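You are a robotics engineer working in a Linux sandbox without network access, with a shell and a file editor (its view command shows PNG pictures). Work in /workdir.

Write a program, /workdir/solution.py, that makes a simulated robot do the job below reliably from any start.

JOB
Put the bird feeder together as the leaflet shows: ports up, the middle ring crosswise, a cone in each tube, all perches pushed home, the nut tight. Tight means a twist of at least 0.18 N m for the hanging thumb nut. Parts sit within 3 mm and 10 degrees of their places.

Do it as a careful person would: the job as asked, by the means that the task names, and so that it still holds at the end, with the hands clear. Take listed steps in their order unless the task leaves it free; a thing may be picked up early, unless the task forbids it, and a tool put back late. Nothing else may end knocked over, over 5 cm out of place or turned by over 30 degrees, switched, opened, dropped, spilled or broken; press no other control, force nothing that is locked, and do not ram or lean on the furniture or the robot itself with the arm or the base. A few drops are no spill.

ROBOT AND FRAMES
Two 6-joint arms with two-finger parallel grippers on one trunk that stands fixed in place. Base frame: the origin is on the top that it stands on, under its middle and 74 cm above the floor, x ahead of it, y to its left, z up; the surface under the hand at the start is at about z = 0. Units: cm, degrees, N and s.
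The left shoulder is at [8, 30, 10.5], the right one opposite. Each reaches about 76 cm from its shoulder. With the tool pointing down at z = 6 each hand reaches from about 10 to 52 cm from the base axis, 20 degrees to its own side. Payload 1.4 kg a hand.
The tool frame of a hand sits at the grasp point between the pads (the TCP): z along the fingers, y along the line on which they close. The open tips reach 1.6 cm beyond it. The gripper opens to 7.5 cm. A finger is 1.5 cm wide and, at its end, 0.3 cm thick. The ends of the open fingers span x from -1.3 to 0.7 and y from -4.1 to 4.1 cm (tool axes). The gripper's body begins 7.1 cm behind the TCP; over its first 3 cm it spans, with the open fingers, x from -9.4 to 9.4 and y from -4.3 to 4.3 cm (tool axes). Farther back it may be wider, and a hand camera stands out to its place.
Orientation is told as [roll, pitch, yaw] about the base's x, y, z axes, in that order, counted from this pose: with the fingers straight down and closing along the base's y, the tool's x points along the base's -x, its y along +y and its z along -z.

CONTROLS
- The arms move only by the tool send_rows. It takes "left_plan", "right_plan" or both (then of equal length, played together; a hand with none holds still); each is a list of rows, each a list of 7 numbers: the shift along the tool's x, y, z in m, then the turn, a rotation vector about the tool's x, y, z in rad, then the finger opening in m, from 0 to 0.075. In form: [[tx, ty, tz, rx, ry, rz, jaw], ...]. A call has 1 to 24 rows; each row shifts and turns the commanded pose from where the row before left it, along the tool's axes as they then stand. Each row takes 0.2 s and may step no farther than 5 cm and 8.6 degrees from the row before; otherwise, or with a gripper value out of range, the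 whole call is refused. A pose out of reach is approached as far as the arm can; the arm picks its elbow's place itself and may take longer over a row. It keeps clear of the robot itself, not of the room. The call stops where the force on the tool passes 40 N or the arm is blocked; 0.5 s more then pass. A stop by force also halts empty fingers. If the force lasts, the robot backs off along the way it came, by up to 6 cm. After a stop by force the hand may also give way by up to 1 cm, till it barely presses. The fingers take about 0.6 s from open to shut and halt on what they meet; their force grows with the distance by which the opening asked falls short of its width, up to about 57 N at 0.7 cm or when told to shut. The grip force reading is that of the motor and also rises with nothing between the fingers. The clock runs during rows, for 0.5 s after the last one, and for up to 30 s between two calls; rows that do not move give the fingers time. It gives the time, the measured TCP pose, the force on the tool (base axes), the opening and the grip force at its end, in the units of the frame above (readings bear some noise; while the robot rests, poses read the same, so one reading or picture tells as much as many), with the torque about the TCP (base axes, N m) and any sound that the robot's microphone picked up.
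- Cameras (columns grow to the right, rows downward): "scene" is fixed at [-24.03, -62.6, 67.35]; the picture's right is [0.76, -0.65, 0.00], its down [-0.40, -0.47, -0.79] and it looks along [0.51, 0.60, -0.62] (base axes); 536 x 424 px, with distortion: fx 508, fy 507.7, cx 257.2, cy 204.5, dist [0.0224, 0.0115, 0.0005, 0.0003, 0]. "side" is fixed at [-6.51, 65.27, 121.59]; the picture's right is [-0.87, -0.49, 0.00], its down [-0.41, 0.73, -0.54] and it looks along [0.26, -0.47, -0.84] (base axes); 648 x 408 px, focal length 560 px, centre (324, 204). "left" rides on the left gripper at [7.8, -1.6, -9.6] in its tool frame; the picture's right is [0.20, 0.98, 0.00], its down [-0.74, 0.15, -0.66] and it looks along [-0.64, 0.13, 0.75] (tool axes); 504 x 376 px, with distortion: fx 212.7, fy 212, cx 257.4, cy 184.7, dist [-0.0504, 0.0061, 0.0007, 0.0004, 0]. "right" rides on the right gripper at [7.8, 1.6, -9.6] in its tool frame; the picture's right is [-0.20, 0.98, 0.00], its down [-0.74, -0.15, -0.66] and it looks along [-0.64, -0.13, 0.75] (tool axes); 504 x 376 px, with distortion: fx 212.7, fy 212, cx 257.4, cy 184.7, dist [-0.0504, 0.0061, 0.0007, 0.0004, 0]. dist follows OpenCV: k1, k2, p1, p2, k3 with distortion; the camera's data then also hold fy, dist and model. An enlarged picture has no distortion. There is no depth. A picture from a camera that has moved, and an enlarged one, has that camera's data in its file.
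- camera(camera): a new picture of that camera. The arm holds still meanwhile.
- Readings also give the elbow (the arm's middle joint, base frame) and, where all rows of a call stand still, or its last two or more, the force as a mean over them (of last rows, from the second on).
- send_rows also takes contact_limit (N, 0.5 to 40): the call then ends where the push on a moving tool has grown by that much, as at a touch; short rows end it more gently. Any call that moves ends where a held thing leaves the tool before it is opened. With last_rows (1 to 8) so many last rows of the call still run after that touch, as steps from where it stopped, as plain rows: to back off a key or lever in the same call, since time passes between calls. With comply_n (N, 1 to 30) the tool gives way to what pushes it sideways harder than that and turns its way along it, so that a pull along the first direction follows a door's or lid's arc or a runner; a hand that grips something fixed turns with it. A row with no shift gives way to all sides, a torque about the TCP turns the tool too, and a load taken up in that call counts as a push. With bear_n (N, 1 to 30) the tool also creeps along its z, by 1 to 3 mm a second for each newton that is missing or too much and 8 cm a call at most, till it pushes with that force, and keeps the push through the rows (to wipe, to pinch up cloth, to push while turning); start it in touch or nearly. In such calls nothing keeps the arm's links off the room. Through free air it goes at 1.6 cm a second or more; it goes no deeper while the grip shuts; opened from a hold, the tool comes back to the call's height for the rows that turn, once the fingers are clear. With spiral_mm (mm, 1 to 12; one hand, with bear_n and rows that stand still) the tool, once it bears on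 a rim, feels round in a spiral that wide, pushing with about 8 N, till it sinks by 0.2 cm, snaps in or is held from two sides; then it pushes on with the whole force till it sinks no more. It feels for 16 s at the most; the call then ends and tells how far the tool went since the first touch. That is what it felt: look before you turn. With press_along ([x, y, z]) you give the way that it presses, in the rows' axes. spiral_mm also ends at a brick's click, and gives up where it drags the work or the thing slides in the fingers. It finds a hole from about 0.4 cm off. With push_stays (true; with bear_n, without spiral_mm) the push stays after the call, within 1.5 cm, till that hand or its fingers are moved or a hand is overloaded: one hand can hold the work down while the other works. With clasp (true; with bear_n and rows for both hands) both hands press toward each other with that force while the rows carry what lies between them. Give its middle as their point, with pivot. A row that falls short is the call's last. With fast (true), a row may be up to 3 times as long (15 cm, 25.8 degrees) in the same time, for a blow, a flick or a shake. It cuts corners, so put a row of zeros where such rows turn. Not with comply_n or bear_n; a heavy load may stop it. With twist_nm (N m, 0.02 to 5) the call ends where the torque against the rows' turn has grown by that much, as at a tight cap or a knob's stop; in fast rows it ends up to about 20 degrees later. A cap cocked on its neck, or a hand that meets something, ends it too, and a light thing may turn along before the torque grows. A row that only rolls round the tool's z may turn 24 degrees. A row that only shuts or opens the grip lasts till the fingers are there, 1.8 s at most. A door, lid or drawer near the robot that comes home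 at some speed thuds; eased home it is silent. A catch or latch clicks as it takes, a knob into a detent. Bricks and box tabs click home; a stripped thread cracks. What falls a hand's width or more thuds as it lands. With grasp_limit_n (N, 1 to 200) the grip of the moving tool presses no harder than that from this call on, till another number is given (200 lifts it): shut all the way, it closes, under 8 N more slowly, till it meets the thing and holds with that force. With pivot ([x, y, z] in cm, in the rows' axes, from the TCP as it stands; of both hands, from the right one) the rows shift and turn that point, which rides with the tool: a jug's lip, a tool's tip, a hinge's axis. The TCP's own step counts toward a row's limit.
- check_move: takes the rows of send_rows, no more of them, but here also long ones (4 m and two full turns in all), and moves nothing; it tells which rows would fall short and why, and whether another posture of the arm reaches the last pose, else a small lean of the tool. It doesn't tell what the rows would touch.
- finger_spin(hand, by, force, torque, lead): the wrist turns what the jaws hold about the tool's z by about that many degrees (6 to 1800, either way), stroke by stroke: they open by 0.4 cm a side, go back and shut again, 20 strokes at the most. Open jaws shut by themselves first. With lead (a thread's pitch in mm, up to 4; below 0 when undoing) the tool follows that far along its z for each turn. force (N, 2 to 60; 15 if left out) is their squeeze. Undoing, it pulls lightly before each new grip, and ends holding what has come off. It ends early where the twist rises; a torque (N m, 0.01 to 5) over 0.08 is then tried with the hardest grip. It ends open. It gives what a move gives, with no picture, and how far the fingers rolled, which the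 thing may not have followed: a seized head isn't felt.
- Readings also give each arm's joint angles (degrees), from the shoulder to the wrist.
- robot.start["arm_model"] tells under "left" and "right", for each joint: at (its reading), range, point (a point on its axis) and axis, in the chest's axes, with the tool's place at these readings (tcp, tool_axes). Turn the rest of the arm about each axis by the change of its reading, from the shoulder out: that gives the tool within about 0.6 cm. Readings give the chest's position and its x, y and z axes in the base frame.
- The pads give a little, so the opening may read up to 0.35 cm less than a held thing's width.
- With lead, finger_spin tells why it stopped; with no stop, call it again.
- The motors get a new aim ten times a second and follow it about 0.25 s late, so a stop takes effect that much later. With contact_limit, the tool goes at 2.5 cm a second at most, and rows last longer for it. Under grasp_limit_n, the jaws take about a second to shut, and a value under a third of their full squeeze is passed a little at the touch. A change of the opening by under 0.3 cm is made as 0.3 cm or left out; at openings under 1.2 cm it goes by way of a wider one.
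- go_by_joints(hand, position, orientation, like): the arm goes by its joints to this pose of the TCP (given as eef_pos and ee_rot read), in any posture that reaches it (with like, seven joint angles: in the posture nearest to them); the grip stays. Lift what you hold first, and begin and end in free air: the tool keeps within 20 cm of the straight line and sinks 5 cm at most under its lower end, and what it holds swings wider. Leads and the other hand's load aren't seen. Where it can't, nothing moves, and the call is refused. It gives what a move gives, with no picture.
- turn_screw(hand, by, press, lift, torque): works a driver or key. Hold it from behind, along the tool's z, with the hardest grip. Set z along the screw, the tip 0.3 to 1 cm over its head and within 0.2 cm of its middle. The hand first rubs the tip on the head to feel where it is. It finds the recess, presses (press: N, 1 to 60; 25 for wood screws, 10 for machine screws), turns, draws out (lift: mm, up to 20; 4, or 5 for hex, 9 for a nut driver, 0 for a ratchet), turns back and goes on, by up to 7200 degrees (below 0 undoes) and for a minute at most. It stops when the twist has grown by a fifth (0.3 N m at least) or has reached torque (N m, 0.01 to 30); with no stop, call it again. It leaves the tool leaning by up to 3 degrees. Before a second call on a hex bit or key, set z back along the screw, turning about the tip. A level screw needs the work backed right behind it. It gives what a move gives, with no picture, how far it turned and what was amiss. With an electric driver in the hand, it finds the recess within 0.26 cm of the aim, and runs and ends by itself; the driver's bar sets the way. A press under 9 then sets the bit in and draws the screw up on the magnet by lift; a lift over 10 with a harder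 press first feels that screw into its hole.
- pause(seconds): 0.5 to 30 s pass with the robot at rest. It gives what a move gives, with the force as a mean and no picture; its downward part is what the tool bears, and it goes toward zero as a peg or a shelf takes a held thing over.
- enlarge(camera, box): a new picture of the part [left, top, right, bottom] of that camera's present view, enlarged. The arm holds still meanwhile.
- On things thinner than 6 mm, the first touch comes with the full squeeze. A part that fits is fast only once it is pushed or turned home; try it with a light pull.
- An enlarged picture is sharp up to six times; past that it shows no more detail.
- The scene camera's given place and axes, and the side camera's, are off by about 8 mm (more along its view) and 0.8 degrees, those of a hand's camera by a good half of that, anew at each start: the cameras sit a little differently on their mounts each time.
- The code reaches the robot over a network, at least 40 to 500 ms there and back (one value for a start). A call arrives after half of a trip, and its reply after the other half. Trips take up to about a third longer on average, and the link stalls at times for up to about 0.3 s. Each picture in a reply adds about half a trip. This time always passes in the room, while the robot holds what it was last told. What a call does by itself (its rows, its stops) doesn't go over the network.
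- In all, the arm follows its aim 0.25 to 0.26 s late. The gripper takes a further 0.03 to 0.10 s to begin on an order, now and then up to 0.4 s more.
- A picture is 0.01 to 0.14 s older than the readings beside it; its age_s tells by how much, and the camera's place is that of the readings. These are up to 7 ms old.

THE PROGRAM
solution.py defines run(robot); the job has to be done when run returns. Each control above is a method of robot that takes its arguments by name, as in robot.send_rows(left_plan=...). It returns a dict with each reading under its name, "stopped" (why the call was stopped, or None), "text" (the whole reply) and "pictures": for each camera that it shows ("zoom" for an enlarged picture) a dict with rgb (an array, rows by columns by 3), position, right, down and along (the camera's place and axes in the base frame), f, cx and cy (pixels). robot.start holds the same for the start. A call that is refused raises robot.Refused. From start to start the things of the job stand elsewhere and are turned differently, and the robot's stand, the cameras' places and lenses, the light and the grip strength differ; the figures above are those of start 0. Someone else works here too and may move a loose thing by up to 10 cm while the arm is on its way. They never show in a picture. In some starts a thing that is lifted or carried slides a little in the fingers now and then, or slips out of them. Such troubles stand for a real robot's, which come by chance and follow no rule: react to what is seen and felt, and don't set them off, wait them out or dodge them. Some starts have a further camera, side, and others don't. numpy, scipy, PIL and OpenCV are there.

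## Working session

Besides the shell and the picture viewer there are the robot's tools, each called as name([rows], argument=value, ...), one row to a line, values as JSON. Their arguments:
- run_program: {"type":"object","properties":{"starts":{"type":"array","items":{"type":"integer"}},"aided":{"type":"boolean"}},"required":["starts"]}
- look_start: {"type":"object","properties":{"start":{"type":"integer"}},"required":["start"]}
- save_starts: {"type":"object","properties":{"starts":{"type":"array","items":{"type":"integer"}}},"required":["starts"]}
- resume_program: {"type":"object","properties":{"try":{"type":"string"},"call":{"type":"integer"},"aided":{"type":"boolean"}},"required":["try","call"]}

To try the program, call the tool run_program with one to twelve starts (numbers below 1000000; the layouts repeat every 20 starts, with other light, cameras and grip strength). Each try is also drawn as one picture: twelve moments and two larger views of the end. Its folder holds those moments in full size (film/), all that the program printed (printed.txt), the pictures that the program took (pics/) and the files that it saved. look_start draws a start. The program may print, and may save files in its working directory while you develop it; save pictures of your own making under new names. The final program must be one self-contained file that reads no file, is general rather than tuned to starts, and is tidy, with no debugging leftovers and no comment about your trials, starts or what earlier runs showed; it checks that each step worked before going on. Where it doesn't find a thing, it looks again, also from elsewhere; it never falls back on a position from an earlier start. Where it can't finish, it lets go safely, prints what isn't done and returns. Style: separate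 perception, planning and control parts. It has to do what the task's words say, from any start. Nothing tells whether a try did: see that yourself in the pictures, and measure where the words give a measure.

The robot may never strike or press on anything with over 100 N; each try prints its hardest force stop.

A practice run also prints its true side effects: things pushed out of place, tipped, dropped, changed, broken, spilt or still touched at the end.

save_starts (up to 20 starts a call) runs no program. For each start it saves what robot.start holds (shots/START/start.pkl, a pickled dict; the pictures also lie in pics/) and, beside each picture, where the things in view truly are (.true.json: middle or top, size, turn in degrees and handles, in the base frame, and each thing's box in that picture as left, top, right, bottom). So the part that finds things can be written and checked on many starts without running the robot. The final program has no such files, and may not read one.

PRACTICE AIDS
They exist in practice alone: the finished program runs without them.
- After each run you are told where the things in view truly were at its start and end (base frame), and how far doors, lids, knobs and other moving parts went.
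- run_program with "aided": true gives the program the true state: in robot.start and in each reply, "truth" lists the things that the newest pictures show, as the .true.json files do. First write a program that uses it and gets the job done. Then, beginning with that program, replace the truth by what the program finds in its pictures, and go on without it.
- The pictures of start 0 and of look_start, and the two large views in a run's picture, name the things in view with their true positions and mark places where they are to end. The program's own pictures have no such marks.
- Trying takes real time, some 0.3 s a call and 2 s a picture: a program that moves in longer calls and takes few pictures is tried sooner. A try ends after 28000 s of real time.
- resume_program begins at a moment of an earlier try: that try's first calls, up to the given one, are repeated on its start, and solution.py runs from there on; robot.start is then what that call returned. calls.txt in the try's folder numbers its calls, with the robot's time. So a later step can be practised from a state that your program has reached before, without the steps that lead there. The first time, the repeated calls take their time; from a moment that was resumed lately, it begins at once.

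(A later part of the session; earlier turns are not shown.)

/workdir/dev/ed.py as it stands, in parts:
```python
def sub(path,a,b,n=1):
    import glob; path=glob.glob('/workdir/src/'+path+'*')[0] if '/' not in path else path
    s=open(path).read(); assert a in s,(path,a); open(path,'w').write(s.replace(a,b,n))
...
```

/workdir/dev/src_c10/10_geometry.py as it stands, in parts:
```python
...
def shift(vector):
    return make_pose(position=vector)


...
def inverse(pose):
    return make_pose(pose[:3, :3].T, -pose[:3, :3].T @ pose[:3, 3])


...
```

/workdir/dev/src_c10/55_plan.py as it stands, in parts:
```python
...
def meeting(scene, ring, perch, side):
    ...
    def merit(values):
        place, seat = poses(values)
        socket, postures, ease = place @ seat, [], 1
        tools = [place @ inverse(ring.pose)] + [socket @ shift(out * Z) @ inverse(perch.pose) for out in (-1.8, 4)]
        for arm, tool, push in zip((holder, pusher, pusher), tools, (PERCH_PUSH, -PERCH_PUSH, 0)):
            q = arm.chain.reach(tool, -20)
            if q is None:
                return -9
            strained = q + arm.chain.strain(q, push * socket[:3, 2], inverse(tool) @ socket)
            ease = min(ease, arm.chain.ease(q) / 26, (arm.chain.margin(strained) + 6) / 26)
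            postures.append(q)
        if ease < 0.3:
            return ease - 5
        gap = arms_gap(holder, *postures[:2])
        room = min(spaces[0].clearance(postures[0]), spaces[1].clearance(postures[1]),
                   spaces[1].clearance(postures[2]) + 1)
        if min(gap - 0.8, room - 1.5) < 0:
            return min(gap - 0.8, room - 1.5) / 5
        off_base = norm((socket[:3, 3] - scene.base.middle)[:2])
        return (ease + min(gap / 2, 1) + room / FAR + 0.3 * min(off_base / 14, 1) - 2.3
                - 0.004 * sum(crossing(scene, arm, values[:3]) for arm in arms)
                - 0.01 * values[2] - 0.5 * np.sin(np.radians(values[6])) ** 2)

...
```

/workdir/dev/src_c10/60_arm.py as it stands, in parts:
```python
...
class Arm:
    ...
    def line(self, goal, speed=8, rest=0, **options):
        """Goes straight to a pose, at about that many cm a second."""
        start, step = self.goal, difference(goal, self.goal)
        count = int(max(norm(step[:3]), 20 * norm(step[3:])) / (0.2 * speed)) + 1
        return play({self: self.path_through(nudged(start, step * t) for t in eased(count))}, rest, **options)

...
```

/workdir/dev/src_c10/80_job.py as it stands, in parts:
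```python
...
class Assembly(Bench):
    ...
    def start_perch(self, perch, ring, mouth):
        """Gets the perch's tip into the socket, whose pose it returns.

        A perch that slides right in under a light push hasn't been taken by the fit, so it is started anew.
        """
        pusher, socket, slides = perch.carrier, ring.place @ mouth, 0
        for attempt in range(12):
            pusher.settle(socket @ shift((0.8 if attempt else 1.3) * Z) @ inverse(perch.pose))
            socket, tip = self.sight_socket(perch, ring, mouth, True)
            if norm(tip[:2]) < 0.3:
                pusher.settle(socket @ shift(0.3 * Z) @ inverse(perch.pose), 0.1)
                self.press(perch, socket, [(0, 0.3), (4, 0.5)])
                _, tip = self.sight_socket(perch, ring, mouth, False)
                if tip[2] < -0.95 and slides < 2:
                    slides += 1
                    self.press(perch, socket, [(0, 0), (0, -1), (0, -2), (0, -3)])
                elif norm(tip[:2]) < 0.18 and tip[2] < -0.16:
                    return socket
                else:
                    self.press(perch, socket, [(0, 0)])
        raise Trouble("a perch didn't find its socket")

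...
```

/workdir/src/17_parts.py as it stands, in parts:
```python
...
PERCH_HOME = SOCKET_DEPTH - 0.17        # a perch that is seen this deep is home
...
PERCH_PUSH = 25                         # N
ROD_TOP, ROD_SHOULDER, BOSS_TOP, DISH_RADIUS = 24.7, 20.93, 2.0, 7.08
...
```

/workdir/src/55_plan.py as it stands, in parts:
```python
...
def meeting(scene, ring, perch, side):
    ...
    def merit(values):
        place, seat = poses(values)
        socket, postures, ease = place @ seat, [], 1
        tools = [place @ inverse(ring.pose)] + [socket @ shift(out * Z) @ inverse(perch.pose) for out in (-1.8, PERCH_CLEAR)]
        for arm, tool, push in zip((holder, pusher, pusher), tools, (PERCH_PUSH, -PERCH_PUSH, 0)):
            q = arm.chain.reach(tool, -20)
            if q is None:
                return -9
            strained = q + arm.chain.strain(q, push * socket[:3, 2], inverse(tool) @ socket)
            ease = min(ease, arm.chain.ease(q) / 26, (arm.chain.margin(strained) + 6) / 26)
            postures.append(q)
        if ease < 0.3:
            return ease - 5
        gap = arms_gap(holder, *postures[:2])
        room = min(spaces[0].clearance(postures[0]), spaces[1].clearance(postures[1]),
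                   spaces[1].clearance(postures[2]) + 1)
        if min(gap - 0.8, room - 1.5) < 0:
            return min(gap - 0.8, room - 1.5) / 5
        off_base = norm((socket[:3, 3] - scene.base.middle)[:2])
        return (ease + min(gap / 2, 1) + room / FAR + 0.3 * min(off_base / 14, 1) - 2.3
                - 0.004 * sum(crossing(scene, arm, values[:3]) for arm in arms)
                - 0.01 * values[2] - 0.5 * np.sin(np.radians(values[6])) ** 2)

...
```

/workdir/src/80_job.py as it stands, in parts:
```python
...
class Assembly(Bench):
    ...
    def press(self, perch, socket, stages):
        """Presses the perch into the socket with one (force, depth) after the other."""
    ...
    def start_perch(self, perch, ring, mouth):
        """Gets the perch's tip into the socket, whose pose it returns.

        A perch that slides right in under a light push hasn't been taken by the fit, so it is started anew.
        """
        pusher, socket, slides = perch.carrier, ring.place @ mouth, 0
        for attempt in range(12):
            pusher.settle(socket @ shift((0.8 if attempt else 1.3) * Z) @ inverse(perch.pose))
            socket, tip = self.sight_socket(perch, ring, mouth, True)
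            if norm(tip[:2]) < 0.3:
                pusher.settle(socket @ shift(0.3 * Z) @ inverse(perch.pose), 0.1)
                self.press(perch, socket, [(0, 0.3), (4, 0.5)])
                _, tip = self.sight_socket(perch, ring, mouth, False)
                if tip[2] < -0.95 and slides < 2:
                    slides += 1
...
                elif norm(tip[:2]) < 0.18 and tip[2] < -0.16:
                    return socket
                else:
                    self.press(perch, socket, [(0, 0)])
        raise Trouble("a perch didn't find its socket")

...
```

```bash
cd /workdir/dev
PYTHONPATH=. python3 - <<'E'
from ed import *
sub('80','''                    self.press(perch, socket, [(0, 0), (0, -1), (0, -2), (0, -3)])
''','''                    self.press(perch, socket, [(0, 0), (0, -1), (0, -2)])
                    pusher.line(socket @ shift(PERCH_CLEAR * Z) @ inverse(perch.pose))
''')
sub('55','for out in (-1.8, 4)]','for out in (-1.8, PERCH_CLEAR)]')
sub('17','''PERCH_PUSH = 25 ''','''PERCH_CLEAR = 5                         # one that is this far out is quite free of the fit
PERCH_PUSH = 25 ''')
E
cat ../src/40_find.py
```

```text
# ======================================================================================
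# Perception: finding the things
# ======================================================================================

CELL = 0.25
TABLE = np.dstack([*np.mgrid[4:62:CELL, -76:76:CELL], np.zeros((232, 608))])
TEAL = (135, 0.07, 0.45), (212, 0.38, 1)
STANDING = doubt([0.5, 0.5, 0.15], [1, 1, 8])
RESTING = doubt([0.5, 0.5, 0.25], [0.3, 0.3, 6])
UPRIGHT = doubt([0.5, 0.5, 0.25], 0.3)
IN_HAND = doubt([0.3, 0.1, 0.3], [3, 6, 5])
PITCHES = (0, -3, 3, -6, 6, -9, 9, -13, 13)


def coloured(view, colour):
    """1 for each pixel of that colour, else 0."""
    return np.float32(cv2.inRange(view.hsv, *map(np.float32, colour)) > 0)


def colour_map(views, colour, height):
    """For each cell of the table, the share of the views that show the colour at that height."""
    cells, votes, weights = TABLE + height * Z, 0, 0
    for view in views:
        pixels, rays = view.project(cells), view.eye - cells
        weight = read_pixels(view.free, pixels) * (-rays @ view.pose[:3, 2] > 1)
        weight *= np.maximum(rays[..., 2], 0) / norm(rays, axis=2) ** 3 * view.focal[0] ** 2
        votes, weights = votes + weight * read_pixels(coloured(view, colour), pixels), weights + weight
    return np.float32(votes / (weights + 2))


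def spot_dish(views):
    """Roughly where the base stands, by its wide green dish; None if no view shows it."""
    window = round(1.4 * DISH_RADIUS / CELL)
    share = cv2.blur(colour_map(views, BASE.colour, 1.2), (window, window))
    share[(TABLE[..., 0] < 12) | (TABLE[..., 0] > 52) | (np.abs(TABLE[..., 1]) > 45)] = 0
    print("dish", share.max())  # DEV
    return TABLE.reshape(-1, 3)[share.argmax()] if share.max() > 0.45 else None


def find_trays(views):
    """The corners of each tray, anticlockwise."""
    teal = np.uint8(colour_map(views, TEAL, TRAY_RIM - 0.2) > 0.5)
    teal = cv2.morphologyEx(teal, cv2.MORPH_CLOSE, np.ones((3, 3)))
    trays = []
    for outline in cv2.findContours(teal.T.copy(), cv2.RETR_EXTERNAL, cv2.CHAIN_APPROX_SIMPLE)[0]:
        if cv2.contourArea(outline) * CELL ** 2 > 300:
            middle, sides, angle = cv2.minAreaRect(np.float32(TABLE[0, 0, :2] + CELL * outline))
            sides = np.clip(TRAY_SIDES[np.argsort(sides)], np.subtract(sides, 1), sides)
            trays.append(cv2.boxPoints((middle, tuple(sides), angle)).astype(float))
    return trays


def colour_spots(kind, views):
    """Places where something of the kind's colour and size lies, the likeliest first."""
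    share = colour_map(views, kind.colour, TRAY_FLOOR + transform(kind.rests[0], kind.middle)[2])
    wider = round((2 * kind.radius + 1.5) / CELL)
    share = cv2.morphologyEx(share, cv2.MORPH_TOPHAT, np.ones((wider, wider)))
    share = cv2.GaussianBlur(share, (0, 0), 0.5 * kind.span / CELL)
    peaks = (share == cv2.dilate(share, np.ones((9, 9)))) & (share > 0.25 * kind.radius / kind.span)
    return TABLE[peaks][np.argsort(-share[peaks])]


def best_views(views, point, count):
    """The views that show the point in most detail."""
    showing = [view for view in views if unhidden(point[None], view, view.blinds)[0]]
    return sorted(showing, key=lambda view: norm(point - view.eye) / view.focal[0])[:count]


def ways_to_lie(kind, rests, spot):
    return [shift(spot) @ turn(Z, yaw) @ rest for rest in rests
            for yaw in range(0, kind.period if rest[2, 2] == 1 else 180 if kind in (PERCH, TUBE) else 360, 10)]


def match_near(kind, rests, spot, views, radius):
    """How well the views show such a part lying within radius of the spot, and its pose."""
    step = np.clip(kind.radius / 6, 0.2, 0.3)
    return best_match(kind.shape, ways_to_lie(kind, rests, spot), views, lattice(X, Y, radius, step), 0.6 * step)


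def loop_score(pose, views):
    """How well the views show the wire loop on a nut in that pose."""
    whole = NUT.shape.joined(LOOP)
    loop = whole.only(whole.marks[:, 2] > NUT.height + 0.5)
    return best_match(loop, [pose @ turn(Z, roll) for roll in range(0, 180, 10)], views, cube(0.1, 0.1), 0.05)[0]


def find_loose_nut(spot, views):
    """A guess, from close views, at the way in which the nut lies near the spot."""
    matches = [best_match(NUT.shape, [pose], views, slab(1.8, 0.15), 0.1) for pose in ways_to_lie(NUT, NUT.rests, spot)]
    guesses = [Guess(NUT.shape, pose, RESTING) for _, pose in sorted(matches, key=lambda match: -match[0])[:8]]
    for guess in guesses:
        fit([guess], views)
    best = max(guesses, key=lambda guess: guess.support)
    flipped = Guess(NUT.shape, best.pose @ shift(2 * Z) @ turn(X, 180), RESTING)
    fit([flipped], views)
    print("   resting", [(round(heading(g.pose[:3, 2])) if abs(g.pose[2, 2]) < 0.9 else "up", round(float(g.support), 2), round(float(loop_score(g.pose, views)), 2)) for g in (best, flipped)])  # DEV
    return max(best, flipped, key=lambda guess: guess.support + loop_score(guess.pose, views))


def tint(kind, pose, views):
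    """The share of such a part's surface that has its colour in the views."""
    points, shares = transform(pose, kind.shape.sample(300)), [np.zeros(1)]
    for view in views:
        pixels = view.project(points[unhidden(points, view, [*view.blinds, (kind.shape, pose)])])
        if len(pixels):
            shares.append(read_pixels(coloured(view, kind.colour), pixels[None])[0])
    return np.concatenate(shares).mean()


def seek(kind, rests, views, scene, count):
    """Guesses at so many parts of the kind, apart from the known parts, the best first."""
    if kind is TUBE:
        spots, radius = TABLE[::24, ::24].reshape(-1, 3), 3.2
        spots = spots[scene.inside_trays(spots) > (-1 if len(rests) == 1 else -20)]
    else:
        spots, radius = colour_spots(kind, views)[:count + 8], 1
    matches = [match_near(kind, rests, spot, best_views(views, spot + Z, 4), radius)
               for spot in spots + scene.level(spots)[:, None] * Z if scene.vacant(spot + Z, -radius)]
    found = []
    for _, pose in sorted(matches, key=lambda match: -match[0]):
        middle = transform(pose, kind.middle)
        apart = all(norm(transform(other.pose, kind.middle) - middle) > 1.5 * kind.radius for other in found)
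        if len(found) < count + 2 and apart and scene.vacant(middle, 0.5 * kind.radius):
            found.append(Guess(kind.shape, pose, STANDING))
            fit(found[-1:], best_views(views, middle, 5))
    tints = {guess: tint(kind, guess.pose, best_views(views, guess.pose[:3, 3] + Z, 5)) for guess in found}
    found.sort(key=lambda guess: -guess.support - 0.5 * tints[guess])
    print("  seek", kind.name, " ".join("%.2f/%.2f(%.1f %.1f %.2f)" % (g.support, tints[g], *transform(g.pose, kind.middle)) for g in found))  # DEV
    unusual = {guess: abs(guess.pose[2, 2] - kind.rests[0][2, 2]) > 0.5 for guess in found}
    return [guess for guess in found if guess.support > kind.proof + 0.1 * unusual[guess] and tints[guess] > 0.2][:count]


def has_perch(pose, side, views):
    """Whether the views show a perch in that socket of a ring in that pose."""
    poses = [pose @ turn(Z, yaw) @ socket_pose(side, SOCKET_DEPTH) for yaw in range(-8, 9, 2)]
    score, place = best_match(PERCH_STUB, poses, views, cube(0.2, 0.1), 0.07)
    print("   perch?", round(score, 2), round(tint(PERCH, place, views), 2))  # DEV
    return score > 0.3 and score + tint(PERCH, place, views) > 0.5


def identify(kind, pose, views):
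    """The part that was found in that pose: for a ring, with the perches that it has."""
    if kind is not RING:
        return Part(kind, pose)
    sides = [side for side in (180, 0) if has_perch(pose, side, best_views(views, pose[:3, 3] + Z, 5))]
    return Part(RINGS[len(sides)], pose @ turn(Z, 180 * (sides == [0])))


def find_leaflet(spots):
    """Points all over the upright board that most of the high spots lie on; None without one."""
    spots = spots[(spots[:, 2] > 3) & (spots[:, 2] < 35) & (spots[:, 0] > 35) & (spots[:, 0] < 75)]
    chance, best = np.random.default_rng(0), spots[:0]
    for _ in range(300 * (len(spots) > 60)):
        a, b, c = chance.choice(spots, 3, replace=False)
        normal = unit(np.cross(b - a, c - a))
        if abs(normal[0]) > 0.6:
            best = max(best, spots[np.abs((spots - a) @ normal) < 0.7], key=len)
    if len(best) < 60:
        return None
    normal = np.linalg.svd(best - best.mean(0), full_matrices=False)[2][2]
    across = unit(np.cross(Z, normal))
    up = np.cross(normal, across)
    foot = best.mean(0) - up * best.mean(0)[2] / up[2]
    left, right = np.percentile((best - foot) @ across, [2, 98])
    print("leaflet", len(spots), len(best), foot, up, left, right)  # DEV
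    return np.array([foot + a * across + b * up
                     for a in np.arange(left - 6, right + 7, 1.5) for b in np.arange(0, 36, 1.5)])


def find_base(views, lean):
    """The pose of the base, free to lean by about so many degrees."""
    spot = spot_dish(views)
    if spot is not None:
        views = list(dict.fromkeys(best_views(views, spot + Z, 5) + best_views(views, spot + 22 * Z, 4)))
        guess = Guess(BASE.shape, match_near(BASE, BASE.rests, spot, views, 2)[1], doubt(1, [lean, lean, 8]))
        fit([guess], views, 0.4)
        print("  base", guess.pose[:3, 3], round(guess.support, 2))  # DEV
        if guess.support > BASE.proof:
            return guess.pose
    raise Trouble("the hands' views don't show the base")


def table_tilt(scene):
    """The change of frame that brings the parts, as they were seen, to lie on the level table."""
    middles = np.array([part.middle for part in scene.parts])
    rise = [part.middle[2] - transform(scene.rested(part.kind, part.pose), part.kind.middle)[2]
            for part in scene.parts]
    rows = np.c_[middles[:, :2], np.ones(len(rise))]
    slope = np.linalg.solve(rows.T @ rows + np.diag([10, 10, 0]), rows.T @ rise)
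    print("level", np.degrees(slope[:2]), slope[2].round(2), rise - rows @ slope)  # DEV
    return nudged(np.eye(4), np.array([0, 0, -slope[2], -slope[1], slope[0], 0]))


def spins(part, angles):
    """The part's pose, and the same turned about the vertical by these angles where that shows."""
    angles = angles if part.kind.period > 1 or abs(part.place[2, 2]) < 0.9 else ()
    return [shift(part.middle) @ turn(Z, angle) @ shift(-part.middle) @ part.place for angle in (0, *angles)]


def find_lying(part, views):
    """A guess at a part that lies about where it was seen before."""
    _, pose = best_match(part.kind.shape, spins(part, (-10, -5, 5, 10)), views, slab(1.5, 0.12), 0.08, 0.1)
    guess = Guess(part.kind.shape, pose, RESTING)
    fit([guess], views, 0.1)
    print("   lying", part.kind.name, difference(guess.pose, part.place) / doubt(1, 1), "%.2f/%.2f" % (guess.support, tint(part.kind, guess.pose, views)))  # DEV
    return guess


def find_stack(base, views, radius=1.5, angle=0):
    """A guess at the base with what is on it, shifted and turned by so much at most."""
    shape = base.kind.shape
    guess = Guess(shape, best_match(shape, [base.place], views, slab(radius, 0.14), 0.09, 0.1)[1], UPRIGHT)
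    fit([guess], views, 0.12)
    if base.kind is not BASE:
        perches = shape.only((norm(shape.marks[:, :2], axis=1) > 3) & (np.abs(shape.marks[:, 2] - 9) < 7))
        poses = [guess.pose @ turn(Z, yaw) for yaw in sorted(range(-angle, angle + 1), key=abs)]
        guess.pose = best_match(perches, poses, views, lattice(X, Y, 0.1, 0.1), 0.08, 0.15)[1]
        fit([guess], views, 0.08)
    print("   stack", difference(guess.pose, base.place) / doubt(1, 1), "%.2f" % guess.support)  # DEV
    return guess


def pitched(part, pitch):
    """The pose of a held part if it has turned by that angle between the fingers."""
    pivot = part.carrier.place @ shift(FINGER_TIPS)
    return pivot @ turn(Y, pitch) @ inverse(pivot) @ part.place


def held_matches(part, view):
    """(score, pose) for each pitch that a part may have taken in the fingers, by its own hand's view."""
    tool, matches = part.carrier.place, []
    offsets = lattice(tool[:3, 0], tool[:3, 2], 1.0, 0.1)
    for pitch in PITCHES:
        poses = [pitched(part, pitch) @ turn(Z, spin) for spin in ((0, -4, 4, -8, 8) if part.kind.period > 1 else (0,))]
        score, pose = best_match(part.kind.shape, poses, [view], offsets, 0.07, 0.25)
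        matches.append((score * (1 - 0.04 * abs(pitch) ** 0.5), pose))
    return sorted(matches, key=lambda match: -match[0])


def find_held(part, view):
    guess = Guess(part.kind.shape, held_matches(part, view)[0][1], IN_HAND, part.carrier.place[:3, :3])
    fit([guess], [view], 0.1)
    print("   held", part.kind.name, difference(inverse(part.carrier.place) @ guess.pose, part.pose) / doubt(1, 1), "%.2f/%.2f" % (guess.support, tint(part.kind, guess.pose, [view])), part.carrier.width)  # DEV
    return guess


def sight_axes(point, view):
    """Three axes, of which the first runs along the line of sight to the point."""
    return np.linalg.svd((point - view.eye)[None])[2].T


def relate(part, target, own_view, other_view, skew=None, loose=True, height=0.0):
    """Sees a held part and its target, near that height on it, in the views of the two hands.

    The two arms' reckonings differ by a small skew, which may be known from the look before; the target
    is told in that of the part's arm. A loose part may have slid in the fingers.
    Returns the guesses at both, and the skew.
    """
    shape, offsets = part.kind.shape, cube(1.2, 0.12)
    if target.carrier:
        rough = fine = target.kind.shape
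        target_pose = held_matches(target, other_view)[0][1]
    else:
        rough, fine = (target.kind.shape.focused(height, spread) for spread in (3, 1))
        across = unit(np.cross(Z, target.middle - other_view.eye))
        _, target_pose = best_match(rough, [target.place], [other_view], lattice(across, Z / 4, 1.2, 0.1), 0.07, 0.4)
    agreement, options = scan(rough, target_pose, [own_view], -offsets, 0.07, [(shape, part.place)]), []
    agreement -= 0.1 * np.sum(offsets ** 2, 1) if skew is None else 0.5 * np.sum((offsets - skew) ** 2, 1)
    for score, pose in held_matches(part, own_view) if loose else [(0, part.place)]:
        scores = score + agreement + scan(shape, pose, [other_view], offsets, 0.07)
        options.append((scores.max(), offsets[scores.argmax()], pose))
    _, offset, pose = max(options, key=lambda option: option[0])
    other_view.move(shift(-offset))
    guesses = [Guess(shape, pose, doubt([0.2, 0.04, 0.04], [0.5, 1.3, 1.3]) * (1 if loose else 0.3),
                     sight_axes(pose[:3, 3], own_view)),
               Guess(fine, shift(-offset) @ target_pose, doubt(0.3, 1 if target.carrier else 0.4))]
    fit(guesses, [own_view, other_view], 0.08, [SURE, doubt(0.3, 0.4)])
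    print("      relate", offset, round(_, 2), np.array([g.support for g in guesses]), difference(guesses[0].pose, part.place) / doubt(1, 1))  # DEV
    return *guesses, offset


def perch_depth(ring, side, view):
    """How deep a perch is in the ring's socket, by a view from its side; 0 if none is to be seen."""
    whole, poses = ring.kind.shape, [pitched(ring, pitch) for pitch in PITCHES]
    guess = Guess(whole, best_match(whole, poses, [view], cube(1, 0.14), 0.08, 0.1)[1], doubt(0.3, 2))
    fit([guess], [view], 0.1)
    mouth = guess.pose @ socket_pose(side, 0)
    sight = unit(transform(inverse(mouth), view.eye) * (1, 1, 0))
    leans = [mouth @ turn(sight, lean) @ shift(-SOCKET_DEPTH * Z) for lean in np.arange(-7, 7.1, 0.5)]
    asides = np.outer(np.arange(-0.15, 0.16, 0.03), mouth[:3, :3] @ np.cross(sight, Z))
    score, home = best_match(PERCH_STUB, leans, [view], asides, 0.05)
    outs = np.arange(-0.3, 1.3, 0.04)
    ends = sum(scan(shape, home, [view], np.outer(outs, home[:3, 2]), 0.045) for shape in (PERCH_END, PERCH_FLANKS))
    print("   depth", round(guess.support, 2), round(score, 2), round(SOCKET_DEPTH - outs[ends.argmax()], 2))  # DEV
    return SOCKET_DEPTH - outs[ends.argmax()] if score > 0.33 else 0


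def find_threaded(part, base, views):
    """A guess at a part that may be anywhere on the rod above its present pose."""
    for view in views:
        view.move(base.place @ inverse(find_stack(base, [view]).pose))
    rise = np.arange(-0.3, ROD_TOP - part.place[2, 3], 0.15)
    offsets = (lattice(X, Y, 0.3, 0.15) + rise[:, None, None] * Z).reshape(-1, 3)
    leans = [shift(part.middle) @ turn(direction(azimuth), lean) @ shift(-part.middle) @ part.place
             for azimuth in range(0, 360, 45) for lean in (7, 15)]
    _, pose = best_match(part.kind.shape, spins(part, (-5, 5)) + leans, views, offsets, 0.08, 0.25)
    guesses = [Guess(part.kind.shape, pose, doubt(0.2, 3)), Guess(base.kind.shape, base.place, SURE)]
    fit(guesses, views, 0.1, [doubt(0.2, 0.3)] * len(views))
    e = inverse(part.place) @ guesses[0].pose; print("   seated", e[:3, 3], np.degrees(e[:2, 2]), round(heading(e[:3, 0])), np.array([g.support for g in guesses]))  # DEV
    return guesses[0]


def is_seated(kind, error):
    """Whether a part that is seen that far off its seat is in its place."""
    return (norm(transform(error, kind.middle)[:2]) < 0.42 and error[2, 3] < kind.rise
            and angle_between(error[:3, 2], Z) < (5 if kind in (TUBE, ROOF) else 8)
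            and abs(wrapped(heading(error[:3, 0]), kind.period)) < 30)


def find_screwed_nut(spot, base, views):
    """A guess at the nut on the rod's thread near the spot, and how high it stands over its seat."""
    nut = Guess(NUT.shape, best_match(NUT.shape, [shift(spot)], views, cube(1.2, 0.12), 0.07, 0.1)[1], doubt(0.3, 2))
    top = base.kind.shape.only(np.abs(base.kind.shape.marks[:, 2] - NUT_SEAT + 2) < 2.4)
    foot = make_pose(base.place[:3, :3], nut.pose[:3, 3] - (NUT_SEAT + 0.3) * Z)
    stack = Guess(top, best_match(top, [foot], views, cube(0.9, 0.1) * (0.3, 0.3, 1), 0.07)[1], doubt(0.3, 0.5))
    fit([nut, stack], views, 0.1)
    gap = (inverse(stack.pose) @ nut.pose)[2, 3] - NUT_SEAT
    print("   nut", nut.pose[:3, 3], np.degrees(nut.pose[:2, 2]), round(nut.support, 2), round(stack.support, 2), "gap %.2f" % gap)  # DEV
    return nut, gap


def match_base(base, view, radius, step):
    return best_match(base.kind.shape, [base.place], [view], lattice(X, Y, radius, step), 0.15)


def base_shift(base, view):
    """Where the view shows the base, if that is plainly not where it was; else None."""
    (near, _), (far, pose) = match_base(base, view, 2, 0.25), match_base(base, view, 12, 0.3)
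    DEV.notes.append(("shift", DEV.calls, view.hand, near, far, pose[:3, 3] - base.place[:3, 3]))  # DEV
    return pose if far > 1.3 * near + 0.05 else None
```

```bash
cd /workdir; cat src/50_space.py; cat dev/offline.py dev/t76.py dev/t70.py
```

```text
# ======================================================================================
# Planning: free space and paths
# ======================================================================================

def balls(points, radius):
    spheres = np.full((np.size(points) // 3, 4), float(radius))
    spheres[:, :3] = points
    return spheres


def rod_of_balls(start, end, count, radius):
    return balls(start + np.arange(count)[:, None] / (count - 1) * (end - start), radius)


FINGER_BALLS = balls(np.r_[FINGERS[1].marks[::5], FINGERS[1].sample(30)], 0.15)
PALM_BALLS = np.r_[
    balls(np.linspace((-8.9, -3.8, -6.7), (-8.9, 3.8, -6.7), 13), 0.5),
    balls(list(itertools.product((-7.9, -4.4, -0.9), (-2.8, 0, 2.8), [-8.0])), 1.8),
    balls(np.linspace((-4.4, 0, -11), (-4.4, 0, -18), 3), 3.2),
    balls([(-8, 0, -10.5)], 1.8)]
PLATE = np.array(list(itertools.product((-2, 2), (-9, -6, 6, 9), [-5.8])))


class Body:
    """An arm in one posture, as balls: where it truly is, or where its motors' readings put it."""

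    def __init__(self, arm, q, opening=OPEN, told=False):
        links = arm.motors.links(q - arm.offsets) if told else arm.chain.links(q)
        self.tool, (foot, shoulder, elbow, wrist, cross, _), axes = links
        camera = arm.mount[:3, 3]
        finger = FINGER_BALLS + [0, opening / 2, 0, 0]
        gripper = np.vstack([finger, finger * [1, -1, 1, 1], PALM_BALLS, balls(camera, 1.6),
                             balls(camera - (0.4, 0, 1.6), 1.9), rod_of_balls((-1, 0, -11.7), camera, 6, 0.7)])
        gripper[:, :3] = transform(self.tool, gripper[:, :3])
        motor = ((cross - wrist) @ axes[4]) * axes[4]
        self.fingers = gripper[:2 * len(finger)]
        self.hand = np.vstack([self.fingers[::5], gripper[2 * len(finger):], balls(wrist, 5),
                               rod_of_balls(cross + 0.2 * motor, cross + 0.8 * motor, 2, 3.9)])
        self.moving = np.vstack([self.hand, balls(elbow, 6), rod_of_balls(elbow + 3 * Z, wrist, 8, 5)])
        self.upper = np.vstack([balls(foot + PLATE, 3.8 if told else 2), balls([foot - 2 * Z, shoulder - 1.6 * Z], 5.6),
                                rod_of_balls(shoulder, elbow, 10, 4.6)])
        self.all = np.vstack([self.moving, self.upper])


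def gap_between(first, second):
    return (cdist(first[:, :3], second[:, :3]) - first[:, 3:] - second[:, 3]).min()


def arms_gap(arm, q, other_q):
    """How far two arms are apart, in truth and by the readings that the robot itself goes by."""
    return min(gap_between(Body(arm, q, arm.opening, told).all,
                           Body(arm.partner, other_q, arm.partner.opening, told).all) for told in (False, True))


TRUNK_BALLS = np.r_[balls(np.linspace((0, 0, 8), (0, 0, 60), 20), 3), balls((0, 0, 2), 6.5)]
LEVERS = np.array([45, 45, 40, 28, 22, 13])     # about how far a joint moves the hand, per radian
FAR = 5.0


def travel(start, goal):
    return norm((goal - start) * LEVERS)


def screened(points, eye, spheres):
    """Which of the points the balls hide from the eye."""
    rays, centres = points - eye, spheres[:, :3] - eye
    along = np.clip(unit(rays) @ centres.T, 0, norm(rays, axis=1, keepdims=True))
    return np.any(np.sum(centres ** 2, 1) - 2 * along * (unit(rays) @ centres.T) + along ** 2 < spheres[:, 3] ** 2, 1)


class Space:
    """The room that one arm has among the things, and beside the other arm in the given postures."""

    def __init__(self, arm, scene, without=(), partner=None):
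        self.arm, self.scene, other = arm, scene, arm.partner
        parts = [part for part in scene.parts if part not in without]
        carriers = (None, other) if partner is None else (None,)
        things = [scene.fixtures] + [part.points for part in parts if part.carrier in carriers]
        if scene.base in parts and scene.unchecked:
            things.append(transform(scene.base.place, scene.unchecked.points))
        self.things = cKDTree(np.concatenate(things))
        self.robot = [np.concatenate([TRUNK_BALLS] + [Body(other, q, other.opening, told).all
                                                      for q in ([other.q] if partner is None else partner)])
                      for told in (False, True)]
        self.load = np.concatenate([np.zeros((0, 3))] + [transform(part.pose, part.kind.points)
                                                         for part in parts if part.carrier is arm])

    def gap(self, spheres):
        """How far the balls are from all things, up to FAR."""
        return self.things.query(spheres[:, :3], distance_upper_bound=2 * FAR + 1)[0] - spheres[:, 3]

    def gaps(self, q, opening=None):
        """How far the arm and its load are from the robot itself, from the table and from the things."""
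        opening = self.arm.opening if opening is None else opening
        body = Body(self.arm, q, opening)
        load = balls(transform(body.tool, self.load[::3]), 0.1)
        own = min(gap_between(np.vstack([body.hand, load]), body.upper),
                  gap_between(np.vstack([body.moving, load]), self.robot[False]))
        if own < FAR + 2:
            told = Body(self.arm, q, opening, True)
            own = min(own + 0.5, gap_between(told.hand, told.upper), gap_between(told.moving, self.robot[True]))
        moving = np.vstack([body.moving, body.fingers, load, body.upper[-6:]])
        floor = moving[:, 2] - moving[:, 3] + 0.3
        floor -= self.scene.level(moving) if floor.min() < FAR else 0
        return np.minimum(FAR, (own - 0.6, floor.min(), self.gap(moving).min()))

    def clearance(self, q, opening=None):
        return self.gaps(q, opening).min()

    def advance(self, start, goal, needs):
        """The last posture on the straight way to the goal that keeps the clearance needs(q)."""
        way, gone, last = max(travel(start, goal), 1e-6), 0, start
        while last is not goal:
            q = start + (goal - start) * gone / way if gone < way else goal
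            spare = self.clearance(q) - needs(q)
            if spare < 0:
                break
            last, gone = q, gone + 0.6 + 0.8 * spare
        return last

    def route(self, start, goal, margin):
        """Joint waypoints of a free way to the goal, or None. Grows a tree from either end."""
        ends = [(q, self.clearance(q) - 0.3) for q in (start, goal)]

        def needs(q):
            return min(margin, *(gap + 0.04 * margin * travel(end, q) for end, gap in ends))

        if self.advance(start, goal, needs) is goal:
            return [goal]
        chain, trees = self.arm.chain, [[[start]], [[goal]]]
        for attempt in range(700):
            spot = start + (goal - start) * CHANCE.random()
            spot += CHANCE.normal(size=6) * CHANCE.uniform(2, min(8 + attempt / 6, 35)) / LEVERS
            spot, branches = np.clip(spot, chain.low + 0.05, chain.high - 0.05), {}
            for k in (attempt % 2, 1 - attempt % 2):
                branch = min(trees[k], key=lambda way: travel(way[-1], spot))
                end = self.advance(branch[-1], spot, needs)
                branches[k] = branch + [end if end is spot else 0.2 * branch[-1] + 0.8 * end]
                if end is not spot and travel(branch[-1], end) < 1.5:
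                    break
                trees[k].append(branches[k])
                spot = branches[k][-1]
            if len(branches) == 2 and branches[0][-1] is branches[1][-1]:
                return self.shortened(branches[0] + branches[1][-2::-1], needs)[1:]
        return None

    def shortened(self, way, needs):
        """Cuts the corners of a way, and leaves out the waypoints that aren't needed."""
        for _ in range(12 * len(way)):
            if len(way) < 3:
                break
            k = CHANCE.integers(1, len(way) - 1)
            before, after = way[k - 1], way[k + 1]
            inner = CHANCE.dirichlet((1, 4, 1)) @ way[k - 1:k + 2]
            if self.advance(before, after, needs) is after:
                del way[k]
            elif self.advance(inner, after, needs) is after and self.advance(inner, before, needs) is before:
                way[k] = inner
        return way

    def comfort(self, tool, opening=None, clearance=0.0):
        """From 0 to 1, how far a pose is from joint limits and from touching; 0 if it won't do."""
        q = self.arm.chain.reach(tool)
        if q is None:
            return 0
        rooms = self.gaps(q, opening) - clearance
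        roominess = np.prod(np.minimum((0.3, 0.7, 0.1) + rooms * (0.4, 0.5, 0.6), 1))
        return 0 if rooms.min() < 0 else roominess * np.clip(0.3 + self.arm.chain.ease(q) / 25, 0.1, 1)
import glob,pickle,sys,time
def load(upto='99'):
    g={'__name__':'sol'}
    import types
    m=types.ModuleType('sol'); sys.modules['sol']=m
    for f in sorted(glob.glob('/workdir/src/*.py')):
        if f.split('/')[-1][:2]<=upto: exec(compile(open(f).read(),f,'exec'),m.__dict__)
    exec(compile(open('/workdir/dev/devlog.py').read(),'devlog','exec'),m.__dict__)
    return {k:v for k,v in m.__dict__.items() if not k.startswith('__')}
globals().update(load())
np.set_printoptions(precision=2,suppress=True,linewidth=200)
class Obj: pass
def picture(run,ref):
    return cv2.imdecode(np.fromfile(run+'/views.bin',np.uint8,ref[1],offset=ref[0]) if isinstance(ref,tuple) else ref,1)
class Lazy(View):
    @cached_property
    def rgb(self): return picture(self._run,self._ref)
def lazy(run,d):
    v=Lazy.__new__(Lazy); v.__dict__.update(d); v._ref=v.__dict__.pop('rgb'); v._run=run; v._ridges={}; v.blinds=[]
    return v
def load_run(run):
    if '/' not in run: run=sorted(glob.glob(f'/workdir/runs/{run}*'))[0]
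    L=pickle.load(open(run+'/log.pkl','rb')); V=[]
    for d in L['views']:
        v=lazy(run,d); V.append(v)
        for p,w in d.get('hands',[]): v.blinds+=hand_shapes(p,w)
    L['views']=V; A={}
    for d in L['arms']:
        a=Obj(); a.__dict__.update(d)
        for k in('chain','motors'): c=Chain.__new__(Chain); c.__dict__.update(d[k]); setattr(a,k,c)
        A[a.name]=a
    L['arms']=A
    return L
def sheet(ims,cols,out='/workdir/dev/m.png',labels=None,flip=True):
    h=max(i.shape[0] for i in ims); w=max(i.shape[1] for i in ims); W=np.zeros((h*((len(ims)+cols-1)//cols),w*cols,3),np.uint8)
    for k,i in enumerate(ims):
        W[h*(k//cols):h*(k//cols)+i.shape[0],w*(k%cols):w*(k%cols)+i.shape[1]]=i[::-1,::-1] if flip else i
        if labels: cv2.putText(W,str(labels[k]),(w*(k%cols)+3,h*(k//cols)+13),0,.45,(255,0,0),1,cv2.LINE_AA)
    cv2.imwrite(out,W[...,::-1])

def overlay(view,px,su,scale=1,crop=None):
    im=view.rgb; o=np.zeros(2)
    if crop and len(px):
        c=(px.min(0)+px.max(0))/2; half=max((px.max(0)-px.min(0)).max()/2*1.15,20); o=c-half; scale=crop/(2*half)
        im=cv2.warpAffine(im,np.array([[scale,0,-o[0]*scale],[0,scale,-o[1]*scale]]),(crop,crop),flags=cv2.INTER_CUBIC)
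    else: im=cv2.warpAffine(im,np.array([[scale,0,0],[0,scale,0.]]),(int(im.shape[1]*scale),int(im.shape[0]*scale)),flags=cv2.INTER_LINEAR)
    for p,s in zip((px-o)*scale,su): cv2.circle(im,tuple(int(x) for x in p*16),12,(255,255,255) if s>.4 else (255,0,0),-1,cv2.LINE_AA,4)
    return im
def fit_images(rec,V,**k): return [overlay(V[i],px,su,**k) for i,_,px,su in rec['views']]
def rectify(v,T,a,b,ra,rb,o=np.zeros(3),s=50):
    A,B=np.meshgrid(np.arange(ra[0],ra[1],1/s),np.arange(rb[0],rb[1],1/s))
    im=read_pixels(v.rgb,v.project(transform(T,o+A[...,None]*a+B[...,None]*b))); im=np.uint8(255*(im/255.)**.6)
    for k in range(int(np.ceil(ra[0])),int(ra[1])+1):
        for m in range(int(np.ceil(rb[0])),int(rb[1])+1): cv2.circle(im,(int((k-ra[0])*s),int((m-rb[0])*s)),1,(255,0,0) if k and m else (0,255,0),-1)
        cv2.putText(im,str(k),(int((k-ra[0])*s),10),0,.35,(255,0,0),1)
    for m in range(int(np.ceil(rb[0])),int(rb[1])+1): cv2.putText(im,str(m),(0,int((m-rb[0])*s)),0,.35,(255,0,0),1)
    return im
def load_check(run,call):
    import io,zlib,base64
    L=pickle.load(open(glob.glob(f'/workdir/runs/{run}*')[0]+'/log.pkl','rb')); G=sys.modules['sol'].__dict__
    class U(pickle.Unpickler):
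        def persistent_load(u,k): return None if k=='robot' else G[k]
    return U(io.BytesIO(zlib.decompress(base64.b64decode(L['checks'][call][1])))).load()
from offline import *
import re
def survey(run):
    c=int(re.search(r'== call (\d+) step1 ',open(f'/workdir/runs/{run}/dev.txt').read()).group(1))
    import os
    f=f'/workdir/runs/{run}/survey.pkl'
    if not os.path.exists(f):
        L=pickle.load(open(f'/workdir/runs/{run}/log.pkl','rb'))
        pickle.dump(dict(views=[v for v in L['views'] if v['call']<=c and v['h']!='fixed' and v['focal'][0]<230],check=L['checks'][c]),open(f,'wb'))
    L=pickle.load(open(f,'rb')); import io,zlib,base64; G=sys.modules['sol'].__dict__
    class U(pickle.Unpickler):
        def persistent_load(u,k): return None if k=='robot' else G[k]
    job=U(io.BytesIO(zlib.decompress(base64.b64decode(L['check'][1])))).load(); V=[]
    for d in L['views']:
        v=lazy(f'/workdir/runs/{run}',d)
        arm=[a for a in job.arms if a.name==v.hand][0]; arm.locate(v); V.append(v)
    return job,V
def ortho(views,h):
    cells=np.dstack([*np.mgrid[8:58:.125,-60:66:.125],np.full((400,1008),h)]); im=0; W=0
    for v in views:
        px,rays=v.project(cells),v.eye-cells
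        w=read_pixels(v.free,px)*(-rays@v.pose[:3,2]>1)*(np.maximum(rays[...,2],0)/norm(rays,axis=2)**3*900)**3
        im=im+w[...,None]*read_pixels(v.rgb,px); W=W+w
    return np.uint8(im/(W[...,None]+1e-9))
if __name__=='__main__':
    ims=[]
    for run in sys.argv[1:]:
        job,V=survey(run); im=ortho(V,.9)
        for t in job.scene.trays:
            cv2.polylines(im,[np.int32((t-(8,-60))[:,::-1]/.125)],True,(255,0,0),1); print(run,norm(t-np.roll(t,1,0),axis=1)[:2])
        ims.append(im)
    sheet(ims,1)
from offline import *
import re
def ck(run,label):
    c=[int(m.group(1)) for m in re.finditer(r'== call (\d+) '+label+' ',open(f'/workdir/runs/{run}/dev.txt').read())]
    if not c: return None
    job=load_check(run,c[0]); sc=job.scene
    if not hasattr(sc,'forks'):
        sc.unchecked,sc.rise,sc.forks=None,0,[]; sc.mounted=[Part(k,shift(h*Z)@turn(Z,a)) for (k,h,a),_ in zip(LEAFLET,sc.mounted)]; sc.note_fixtures()
    return job
if __name__=='__main__':
  for s in sys.argv[1:]:
    run=f'027_start{s}'; job=ck(run,'step2'); sc=job.scene; t=time.time()
    out=[]
    for part in sc.parts:
        if part.kind in(PERCH,NUT):
            best=[]
            for arm in job.arms:
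                sp=Space(arm,sc,without=[part],partner=[])
                best.append(max(ease_of(sp,tool,part.kind)*l for l,tool in top_grasps(part)))
            out.append('%s %.2f/%.2f'%(part.kind.name[0],*best))
    print(s,' '.join(out),round(time.time()-t))
    for kind,h in((FULL_RING,2),(ROOF,18.8),(WASHER,22.4)):
        seat=shift(h*Z); ways=threading_ways(sc,kind,sc.base.place@seat)
        for arm in job.arms:
            w=[w for w in ways if w[1] is arm]
            if not w: print('  none',kind.name,arm.name); continue
            _,_,grasp,yaw=w[0]; foot=sc.base.place[:3,3]
            tools=[shift(foot+z*Z)@turn(Z,yaw)@grasp for z in np.linspace(ROD_TOP+2.5,h,5)]; postures=[arm.chain.reach(t) for t in tools]
            def liking(eye):
                return (0.4 + 0.6 * abs(unit((eye - foot) * (1, 1, 0)) @ tools[0][:3, 1]) ** 2 - abs(eye[2] - ROD_TOP + 4) / 60 - max(0, 20 - norm((eye - foot)[:2])) / 15)
            for marks in (foot + np.r_[np.linspace(0 * Z, (ROD_TOP + 3) * Z, 12), ROD_TOP * Z + lattice(X, Y, 1.5, 1.5)],):
                q=lookout(Space(arm.partner,sc,partner=postures),marks,(20,32),liking)
                if q is None: print('  NO LOOKOUT',kind.name,arm.name)
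```

```bash
cd /workdir/dev; cat slips.py; python3 slips.py 029 2>&1 | tail -20; python3 slips.py 030 2>&1 | tail -20; for r in 106 120 122; do echo == $r; grep -v 'relate\|climb' ../runs/030_start$r/dev.txt | grep -n -B6 -A8 'held thing left' | head -34 | cut -c1-200; done
```

```text
from offline import *
import re
for f in sorted(glob.glob('/workdir/runs/%s*/log.pkl'%sys.argv[1])):
    L=pickle.load(open(f,'rb')); M=L['moves']
    for k,m in enumerate(M):
        if 'held thing left' in (m['d'].get('stopped') or ''):
            h=re.search(r'\((\w+) hand',m['d']['stopped']).group(1); p=np.array(m['d'][h+'_eef_pos'])
            j=k
            while j and not ('grasp_limit_n' in M[j]['opt'] and M[j]['h']==h): j-=1
            print(f.split('/')[-2],m['call'],h,p,'t',m['d']['time_s'],'grasp at',M[j]['call'],M[j]['d']['time_s'],M[j]['opt'],M[j]['d'][h+'_gripper_width'])
            for n in (k-1,k,k+3):
                if n<len(M):
                    T=M[n]['d'].get('truth') or []
                    T=sorted(T,key=lambda t:norm((t['centre']-p)[:2]))[:2]
                    print('    ',M[n]['call'],[(t['name'][-6:],t['centre'],t['tilt']) for t in T])
029_start105 620 left [41.69 27.4   6.17] t 888.5 grasp at 619 877.2 {'grasp_limit_n': 200} 5.61
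     619 [('t ring', [39.7, 34.7, 6.4], 0), ('d tube', [29.6, 24.5, 2.3], 0)]
     620 [('t ring', [40.8, 30.7, 1.9], 0), ('d tube', [29.6, 24.5, 2.3], 0)]
     623 [('t ring', [40.8, 30.7, 1.9], 0), ('d tube', [29.6, 24.5, 2.3], 0)]
029_start105 1895 left [29.71 17.92  7.35] t 2791.3 grasp at 1894 2789.7 {'grasp_limit_n': 25} 2.73
     1894 [(' perch', [26.7, 3.8, 8.6], 93), ('r base', [26.6, -2.2, 12.4], 0)]
     1895 [(' perch', [26.7, 3.8, 8.6], 93), ('r base', [26.6, -2.2, 12.4], 0)]
     1898 [(' perch', [26.7, 3.8, 8.6], 93), ('r base', [26.6, -2.2, 12.4], 0)]
029_start92 719 left [22.63 21.13  8.92] t 986.8 grasp at 718 985.0 {'grasp_limit_n': 15} 4.96
     718 [('d tube', [22.6, 20.8, 2.3], 0), ('d cone', [22.5, 13.4, 1.7], 0)]
     719 [('d tube', [22.9, 20.2, 2.3], 0), ('d cone', [22.5, 13.4, 1.7], 0)]
     722 [('d tube', [22.9, 20.2, 2.3], 0), ('d cone', [22.5, 13.4, 1.7], 0)]
029_start93 1421 right [41.43 -6.14 11.34] t 2303.2 grasp at 1415 2285.1 {'grasp_limit_n': 25} 2.66
     1420 [(' perch', [20.1, 0.0, 1.2], 53), (' perch', [32.1, 15.8, 8.5], 88)]
     1421 [(' perch', [20.1, 0.0, 1.2], 53), (' perch', [32.1, 15.8, 8.5], 88)]
     1424 [(' perch', [20.1, 0.0, 1.2], 53), (' perch', [32.1, 15.8, 8.5], 88)]
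030_start118 1454 right [ 37.04 -37.28   7.37] t 2112.5 grasp at 1453 2110.1 {'grasp_limit_n': 25} 2.67
     1453 [(' perch', [26.1, -9.5, 8.5], 101), (' perch', [32.4, -3.8, 3.0], 86)]
     1454 [(' perch', [26.1, -9.5, 8.5], 101), (' perch', [32.4, -3.8, 3.0], 86)]
     1457 [(' perch', [26.1, -9.5, 8.5], 101), (' perch', [32.4, -3.8, 3.0], 86)]
030_start118 1652 right [ 38.66 -19.57  19.05] t 2381.4 grasp at 1627 2339.6 {'grasp_limit_n': 25} 2.67
     1650 [(' perch', [26.1, -9.5, 8.5], 101), (' perch', [32.4, -3.8, 3.0], 86)]
     1652 [(' perch', [26.1, -9.5, 8.5], 101), (' perch', [32.4, -3.8, 3.0], 86)]
     1655 [(' perch', [26.1, -9.5, 8.5], 101), (' perch', [32.4, -3.8, 3.0], 86)]
030_start120 199 left [34.25 27.6  12.9 ] t 251.0 grasp at 197 240.5 {'grasp_limit_n': 200} 5.61
     198 [('t ring', [34.6, 28.5, 9.4], 16), ('d tube', [34.1, 24.8, 2.3], 0)]
     199 [('d tube', [34.1, 24.6, 2.3], 0), ('t ring', [41.0, 30.5, 3.3], 90)]
     202 [('d tube', [34.1, 24.6, 2.3], 0), ('t ring', [41.0, 30.5, 3.3], 90)]
030_start121 734 left [19.71 -0.87 14.32] t 1252.7 grasp at 730 1233.3 {'grasp_limit_n': 25} 5.64
     733 [(' perch', [18.1, -3.5, 5.1], 81), ('t ring', [16.3, 2.3, 5.7], 1)]
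     734 [('t ring', [16.2, -0.4, 1.5], 0), (' perch', [18.1, -6.1, 0.8], 80)]
     737 [('t ring', [16.2, -0.4, 1.5], 0), (' perch', [18.1, -6.1, 0.8], 80)]
030_start122 1239 right [ 32.72 -13.81  25.82] t 1621.8 grasp at 1227 1600.4 {'grasp_limit_n': 25} 5.48
     1237 [('t ring', [33.7, -14.4, 23.4], 34), (' perch', [27.8, -15.9, 23.3], 154)]
     1239 [(' perch', [33.7, -10.0, 4.3], 10), ('t ring', [28.2, -12.2, 3.2], 90)]
     1242 [(' perch', [33.7, -10.0, 4.3], 10), ('t ring', [28.2, -12.2, 3.2], 90)]
== 106
30-== call 176 step1 t=243 real 652
31-   stack [-0.04 -0.01  0.07 -0.25 -0.06 -0.02] 0.55
32-   yaw [20.55 -7.93  0.07] 0.55 [(-30, 0.48), (-2, 0.66), (-1, 0.66), (-1, 0.66), (-1, 0.66), (2, 0.63)]
33-== call 202 step2 t=310 real 715
34-   fetch left 0.89
35-   lying ring [ 0.12  0.06  0.21  0.03 -0.08  0.36] 0.65/0.96
36:   [215] left stopped in row 4 (left hand): the held thing left the tool; the commanded pose is now the measured one
37:!! 217 the left arm was stopped: stopped in row 4 (left hand): the held thing left the tool; the commanded pose is now the measured one
38-== call 217 trouble t=337 real 743
39-   stack [-0.08  0.05 -0.05 -0.14 -0.04  0.01] 0.55
40-   yaw [20.46 -7.88 -0.05] 0.55 [(-32, 0.51), (-31, 0.51), (-2, 0.65), (-1, 0.64), (1, 0.63), (41, 0.51)]
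41-   lying roof [-0.06  0.05 -0.22 -0.09 -0.21  0.  ] 0.80/0.91
42-   lying ring [-0.21 -0.07  0.22  0.08  0.02 -2.15] 0.60/0.96
43-   lying cone [-0.04 -0.07 -0.06  0.01 -0.18 -0.21] 0.71/0.61
44-   lying cone [-0.02 -0.1  -0.05  0.01 -0.09  1.05] 0.75/0.62
45-   lying cone [ 0.   -0.06 -0.08  0.01  0.    1.01] 0.79/0.64
== 120
31-   fetch left 0.91
32-   lying ring [0.01 0.06 0.02 0.07 0.03 0.38] 0.66/0.94
33-   held ring [-0.11  0.03 -0.07 -0.23 -0.05  0.01] 0.64/0.94 5.64
34-   fetch right 0.27
35-   lying perch [-0.05  0.03 -0.07 -0.01 -0.   -0.03] 0.96/0.78
36-   held perch [-0.13  0.    0.36  0.36  4.2   1.2 ] 0.74/0.47 0.69
37:   [199] left stopped in row 1 (left hand): the held thing left the tool; the commanded pose is now the measured one
38:!! 200 the left arm was stopped: stopped in row 1 (left hand): the held thing left the tool; the commanded pose is now the measured one
39-== call 200 trouble t=253 real 694
40-   held perch [-0.17  0.09  0.21  1.42  2.01  1.1 ] 0.75/0.54 0.69
41-   down 0.5 1.7 [ 0.06  0.08 -0.09]
42-   down 0.25 1.7 [ 0.08  0.05 -0.07]
43-   down 0.05 1.7 [-0.03  0.08 -0.01]
44-   down -0.1 0.7 [ 0.13 -0.   -0.1 ]
45-   stack [-0.16  0.09  0.16  0.13 -0.04  0.04] 0.59
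46-   yaw [31.15 -2.26  0.16] 0.59 [(-57, 0.55), (-1, 0.77), (2, 0.8), (2, 0.8), (2, 0.8), (2, 0.81)]
== 122
258-   perch? 0.42 0.17
259-   perch? 0.7 0.49
260-   ways 18 0.88 right 0
261-   handiest right 0.75 0
262-   lying ring [0.07 0.06 0.24 0.27 0.01 0.06] 0.61/0.55
263-   held ring [ 0.04 -0.07  0.16  0.95  1.32  0.87] 0.53/0.52 5.48
264:   [1239] right heard: thud | stopped in row 1 (right hand): the held thing left the tool; the commanded pose is now the measured one
265:!! 1240 the right arm was stopped: stopped in row 1 (right hand): the held thing left the tool; the commanded pose is now the measured one
266-== call 1240 trouble t=1623 real 3846
267-   stack [ 0.04  0.19  0.17  0.26 -0.13 -0.58] 0.52
268-   yaw [26.97 -7.64  0.17] 0.52 []
269-   lying roof [-0.08 -0.06 -0.19  0.06  0.13 -0.32] 0.84/0.84
270-   lying cone [ 0.06  0.09 -0.34 -0.08  0.    0.36] 0.82/0.69
271-   lying nut [ 0.05  0.06  0.07 -0.01  0.02 -0.71] 0.49/0.82
272-   lying washer [-0.15 -0.1  -0.08  0.02  0.06 -1.4 ] 0.72/0.78
273-   lying tube [-0.01 -0.06 -0.07 -0.07 -0.   -2.15] 0.49/1.00
```

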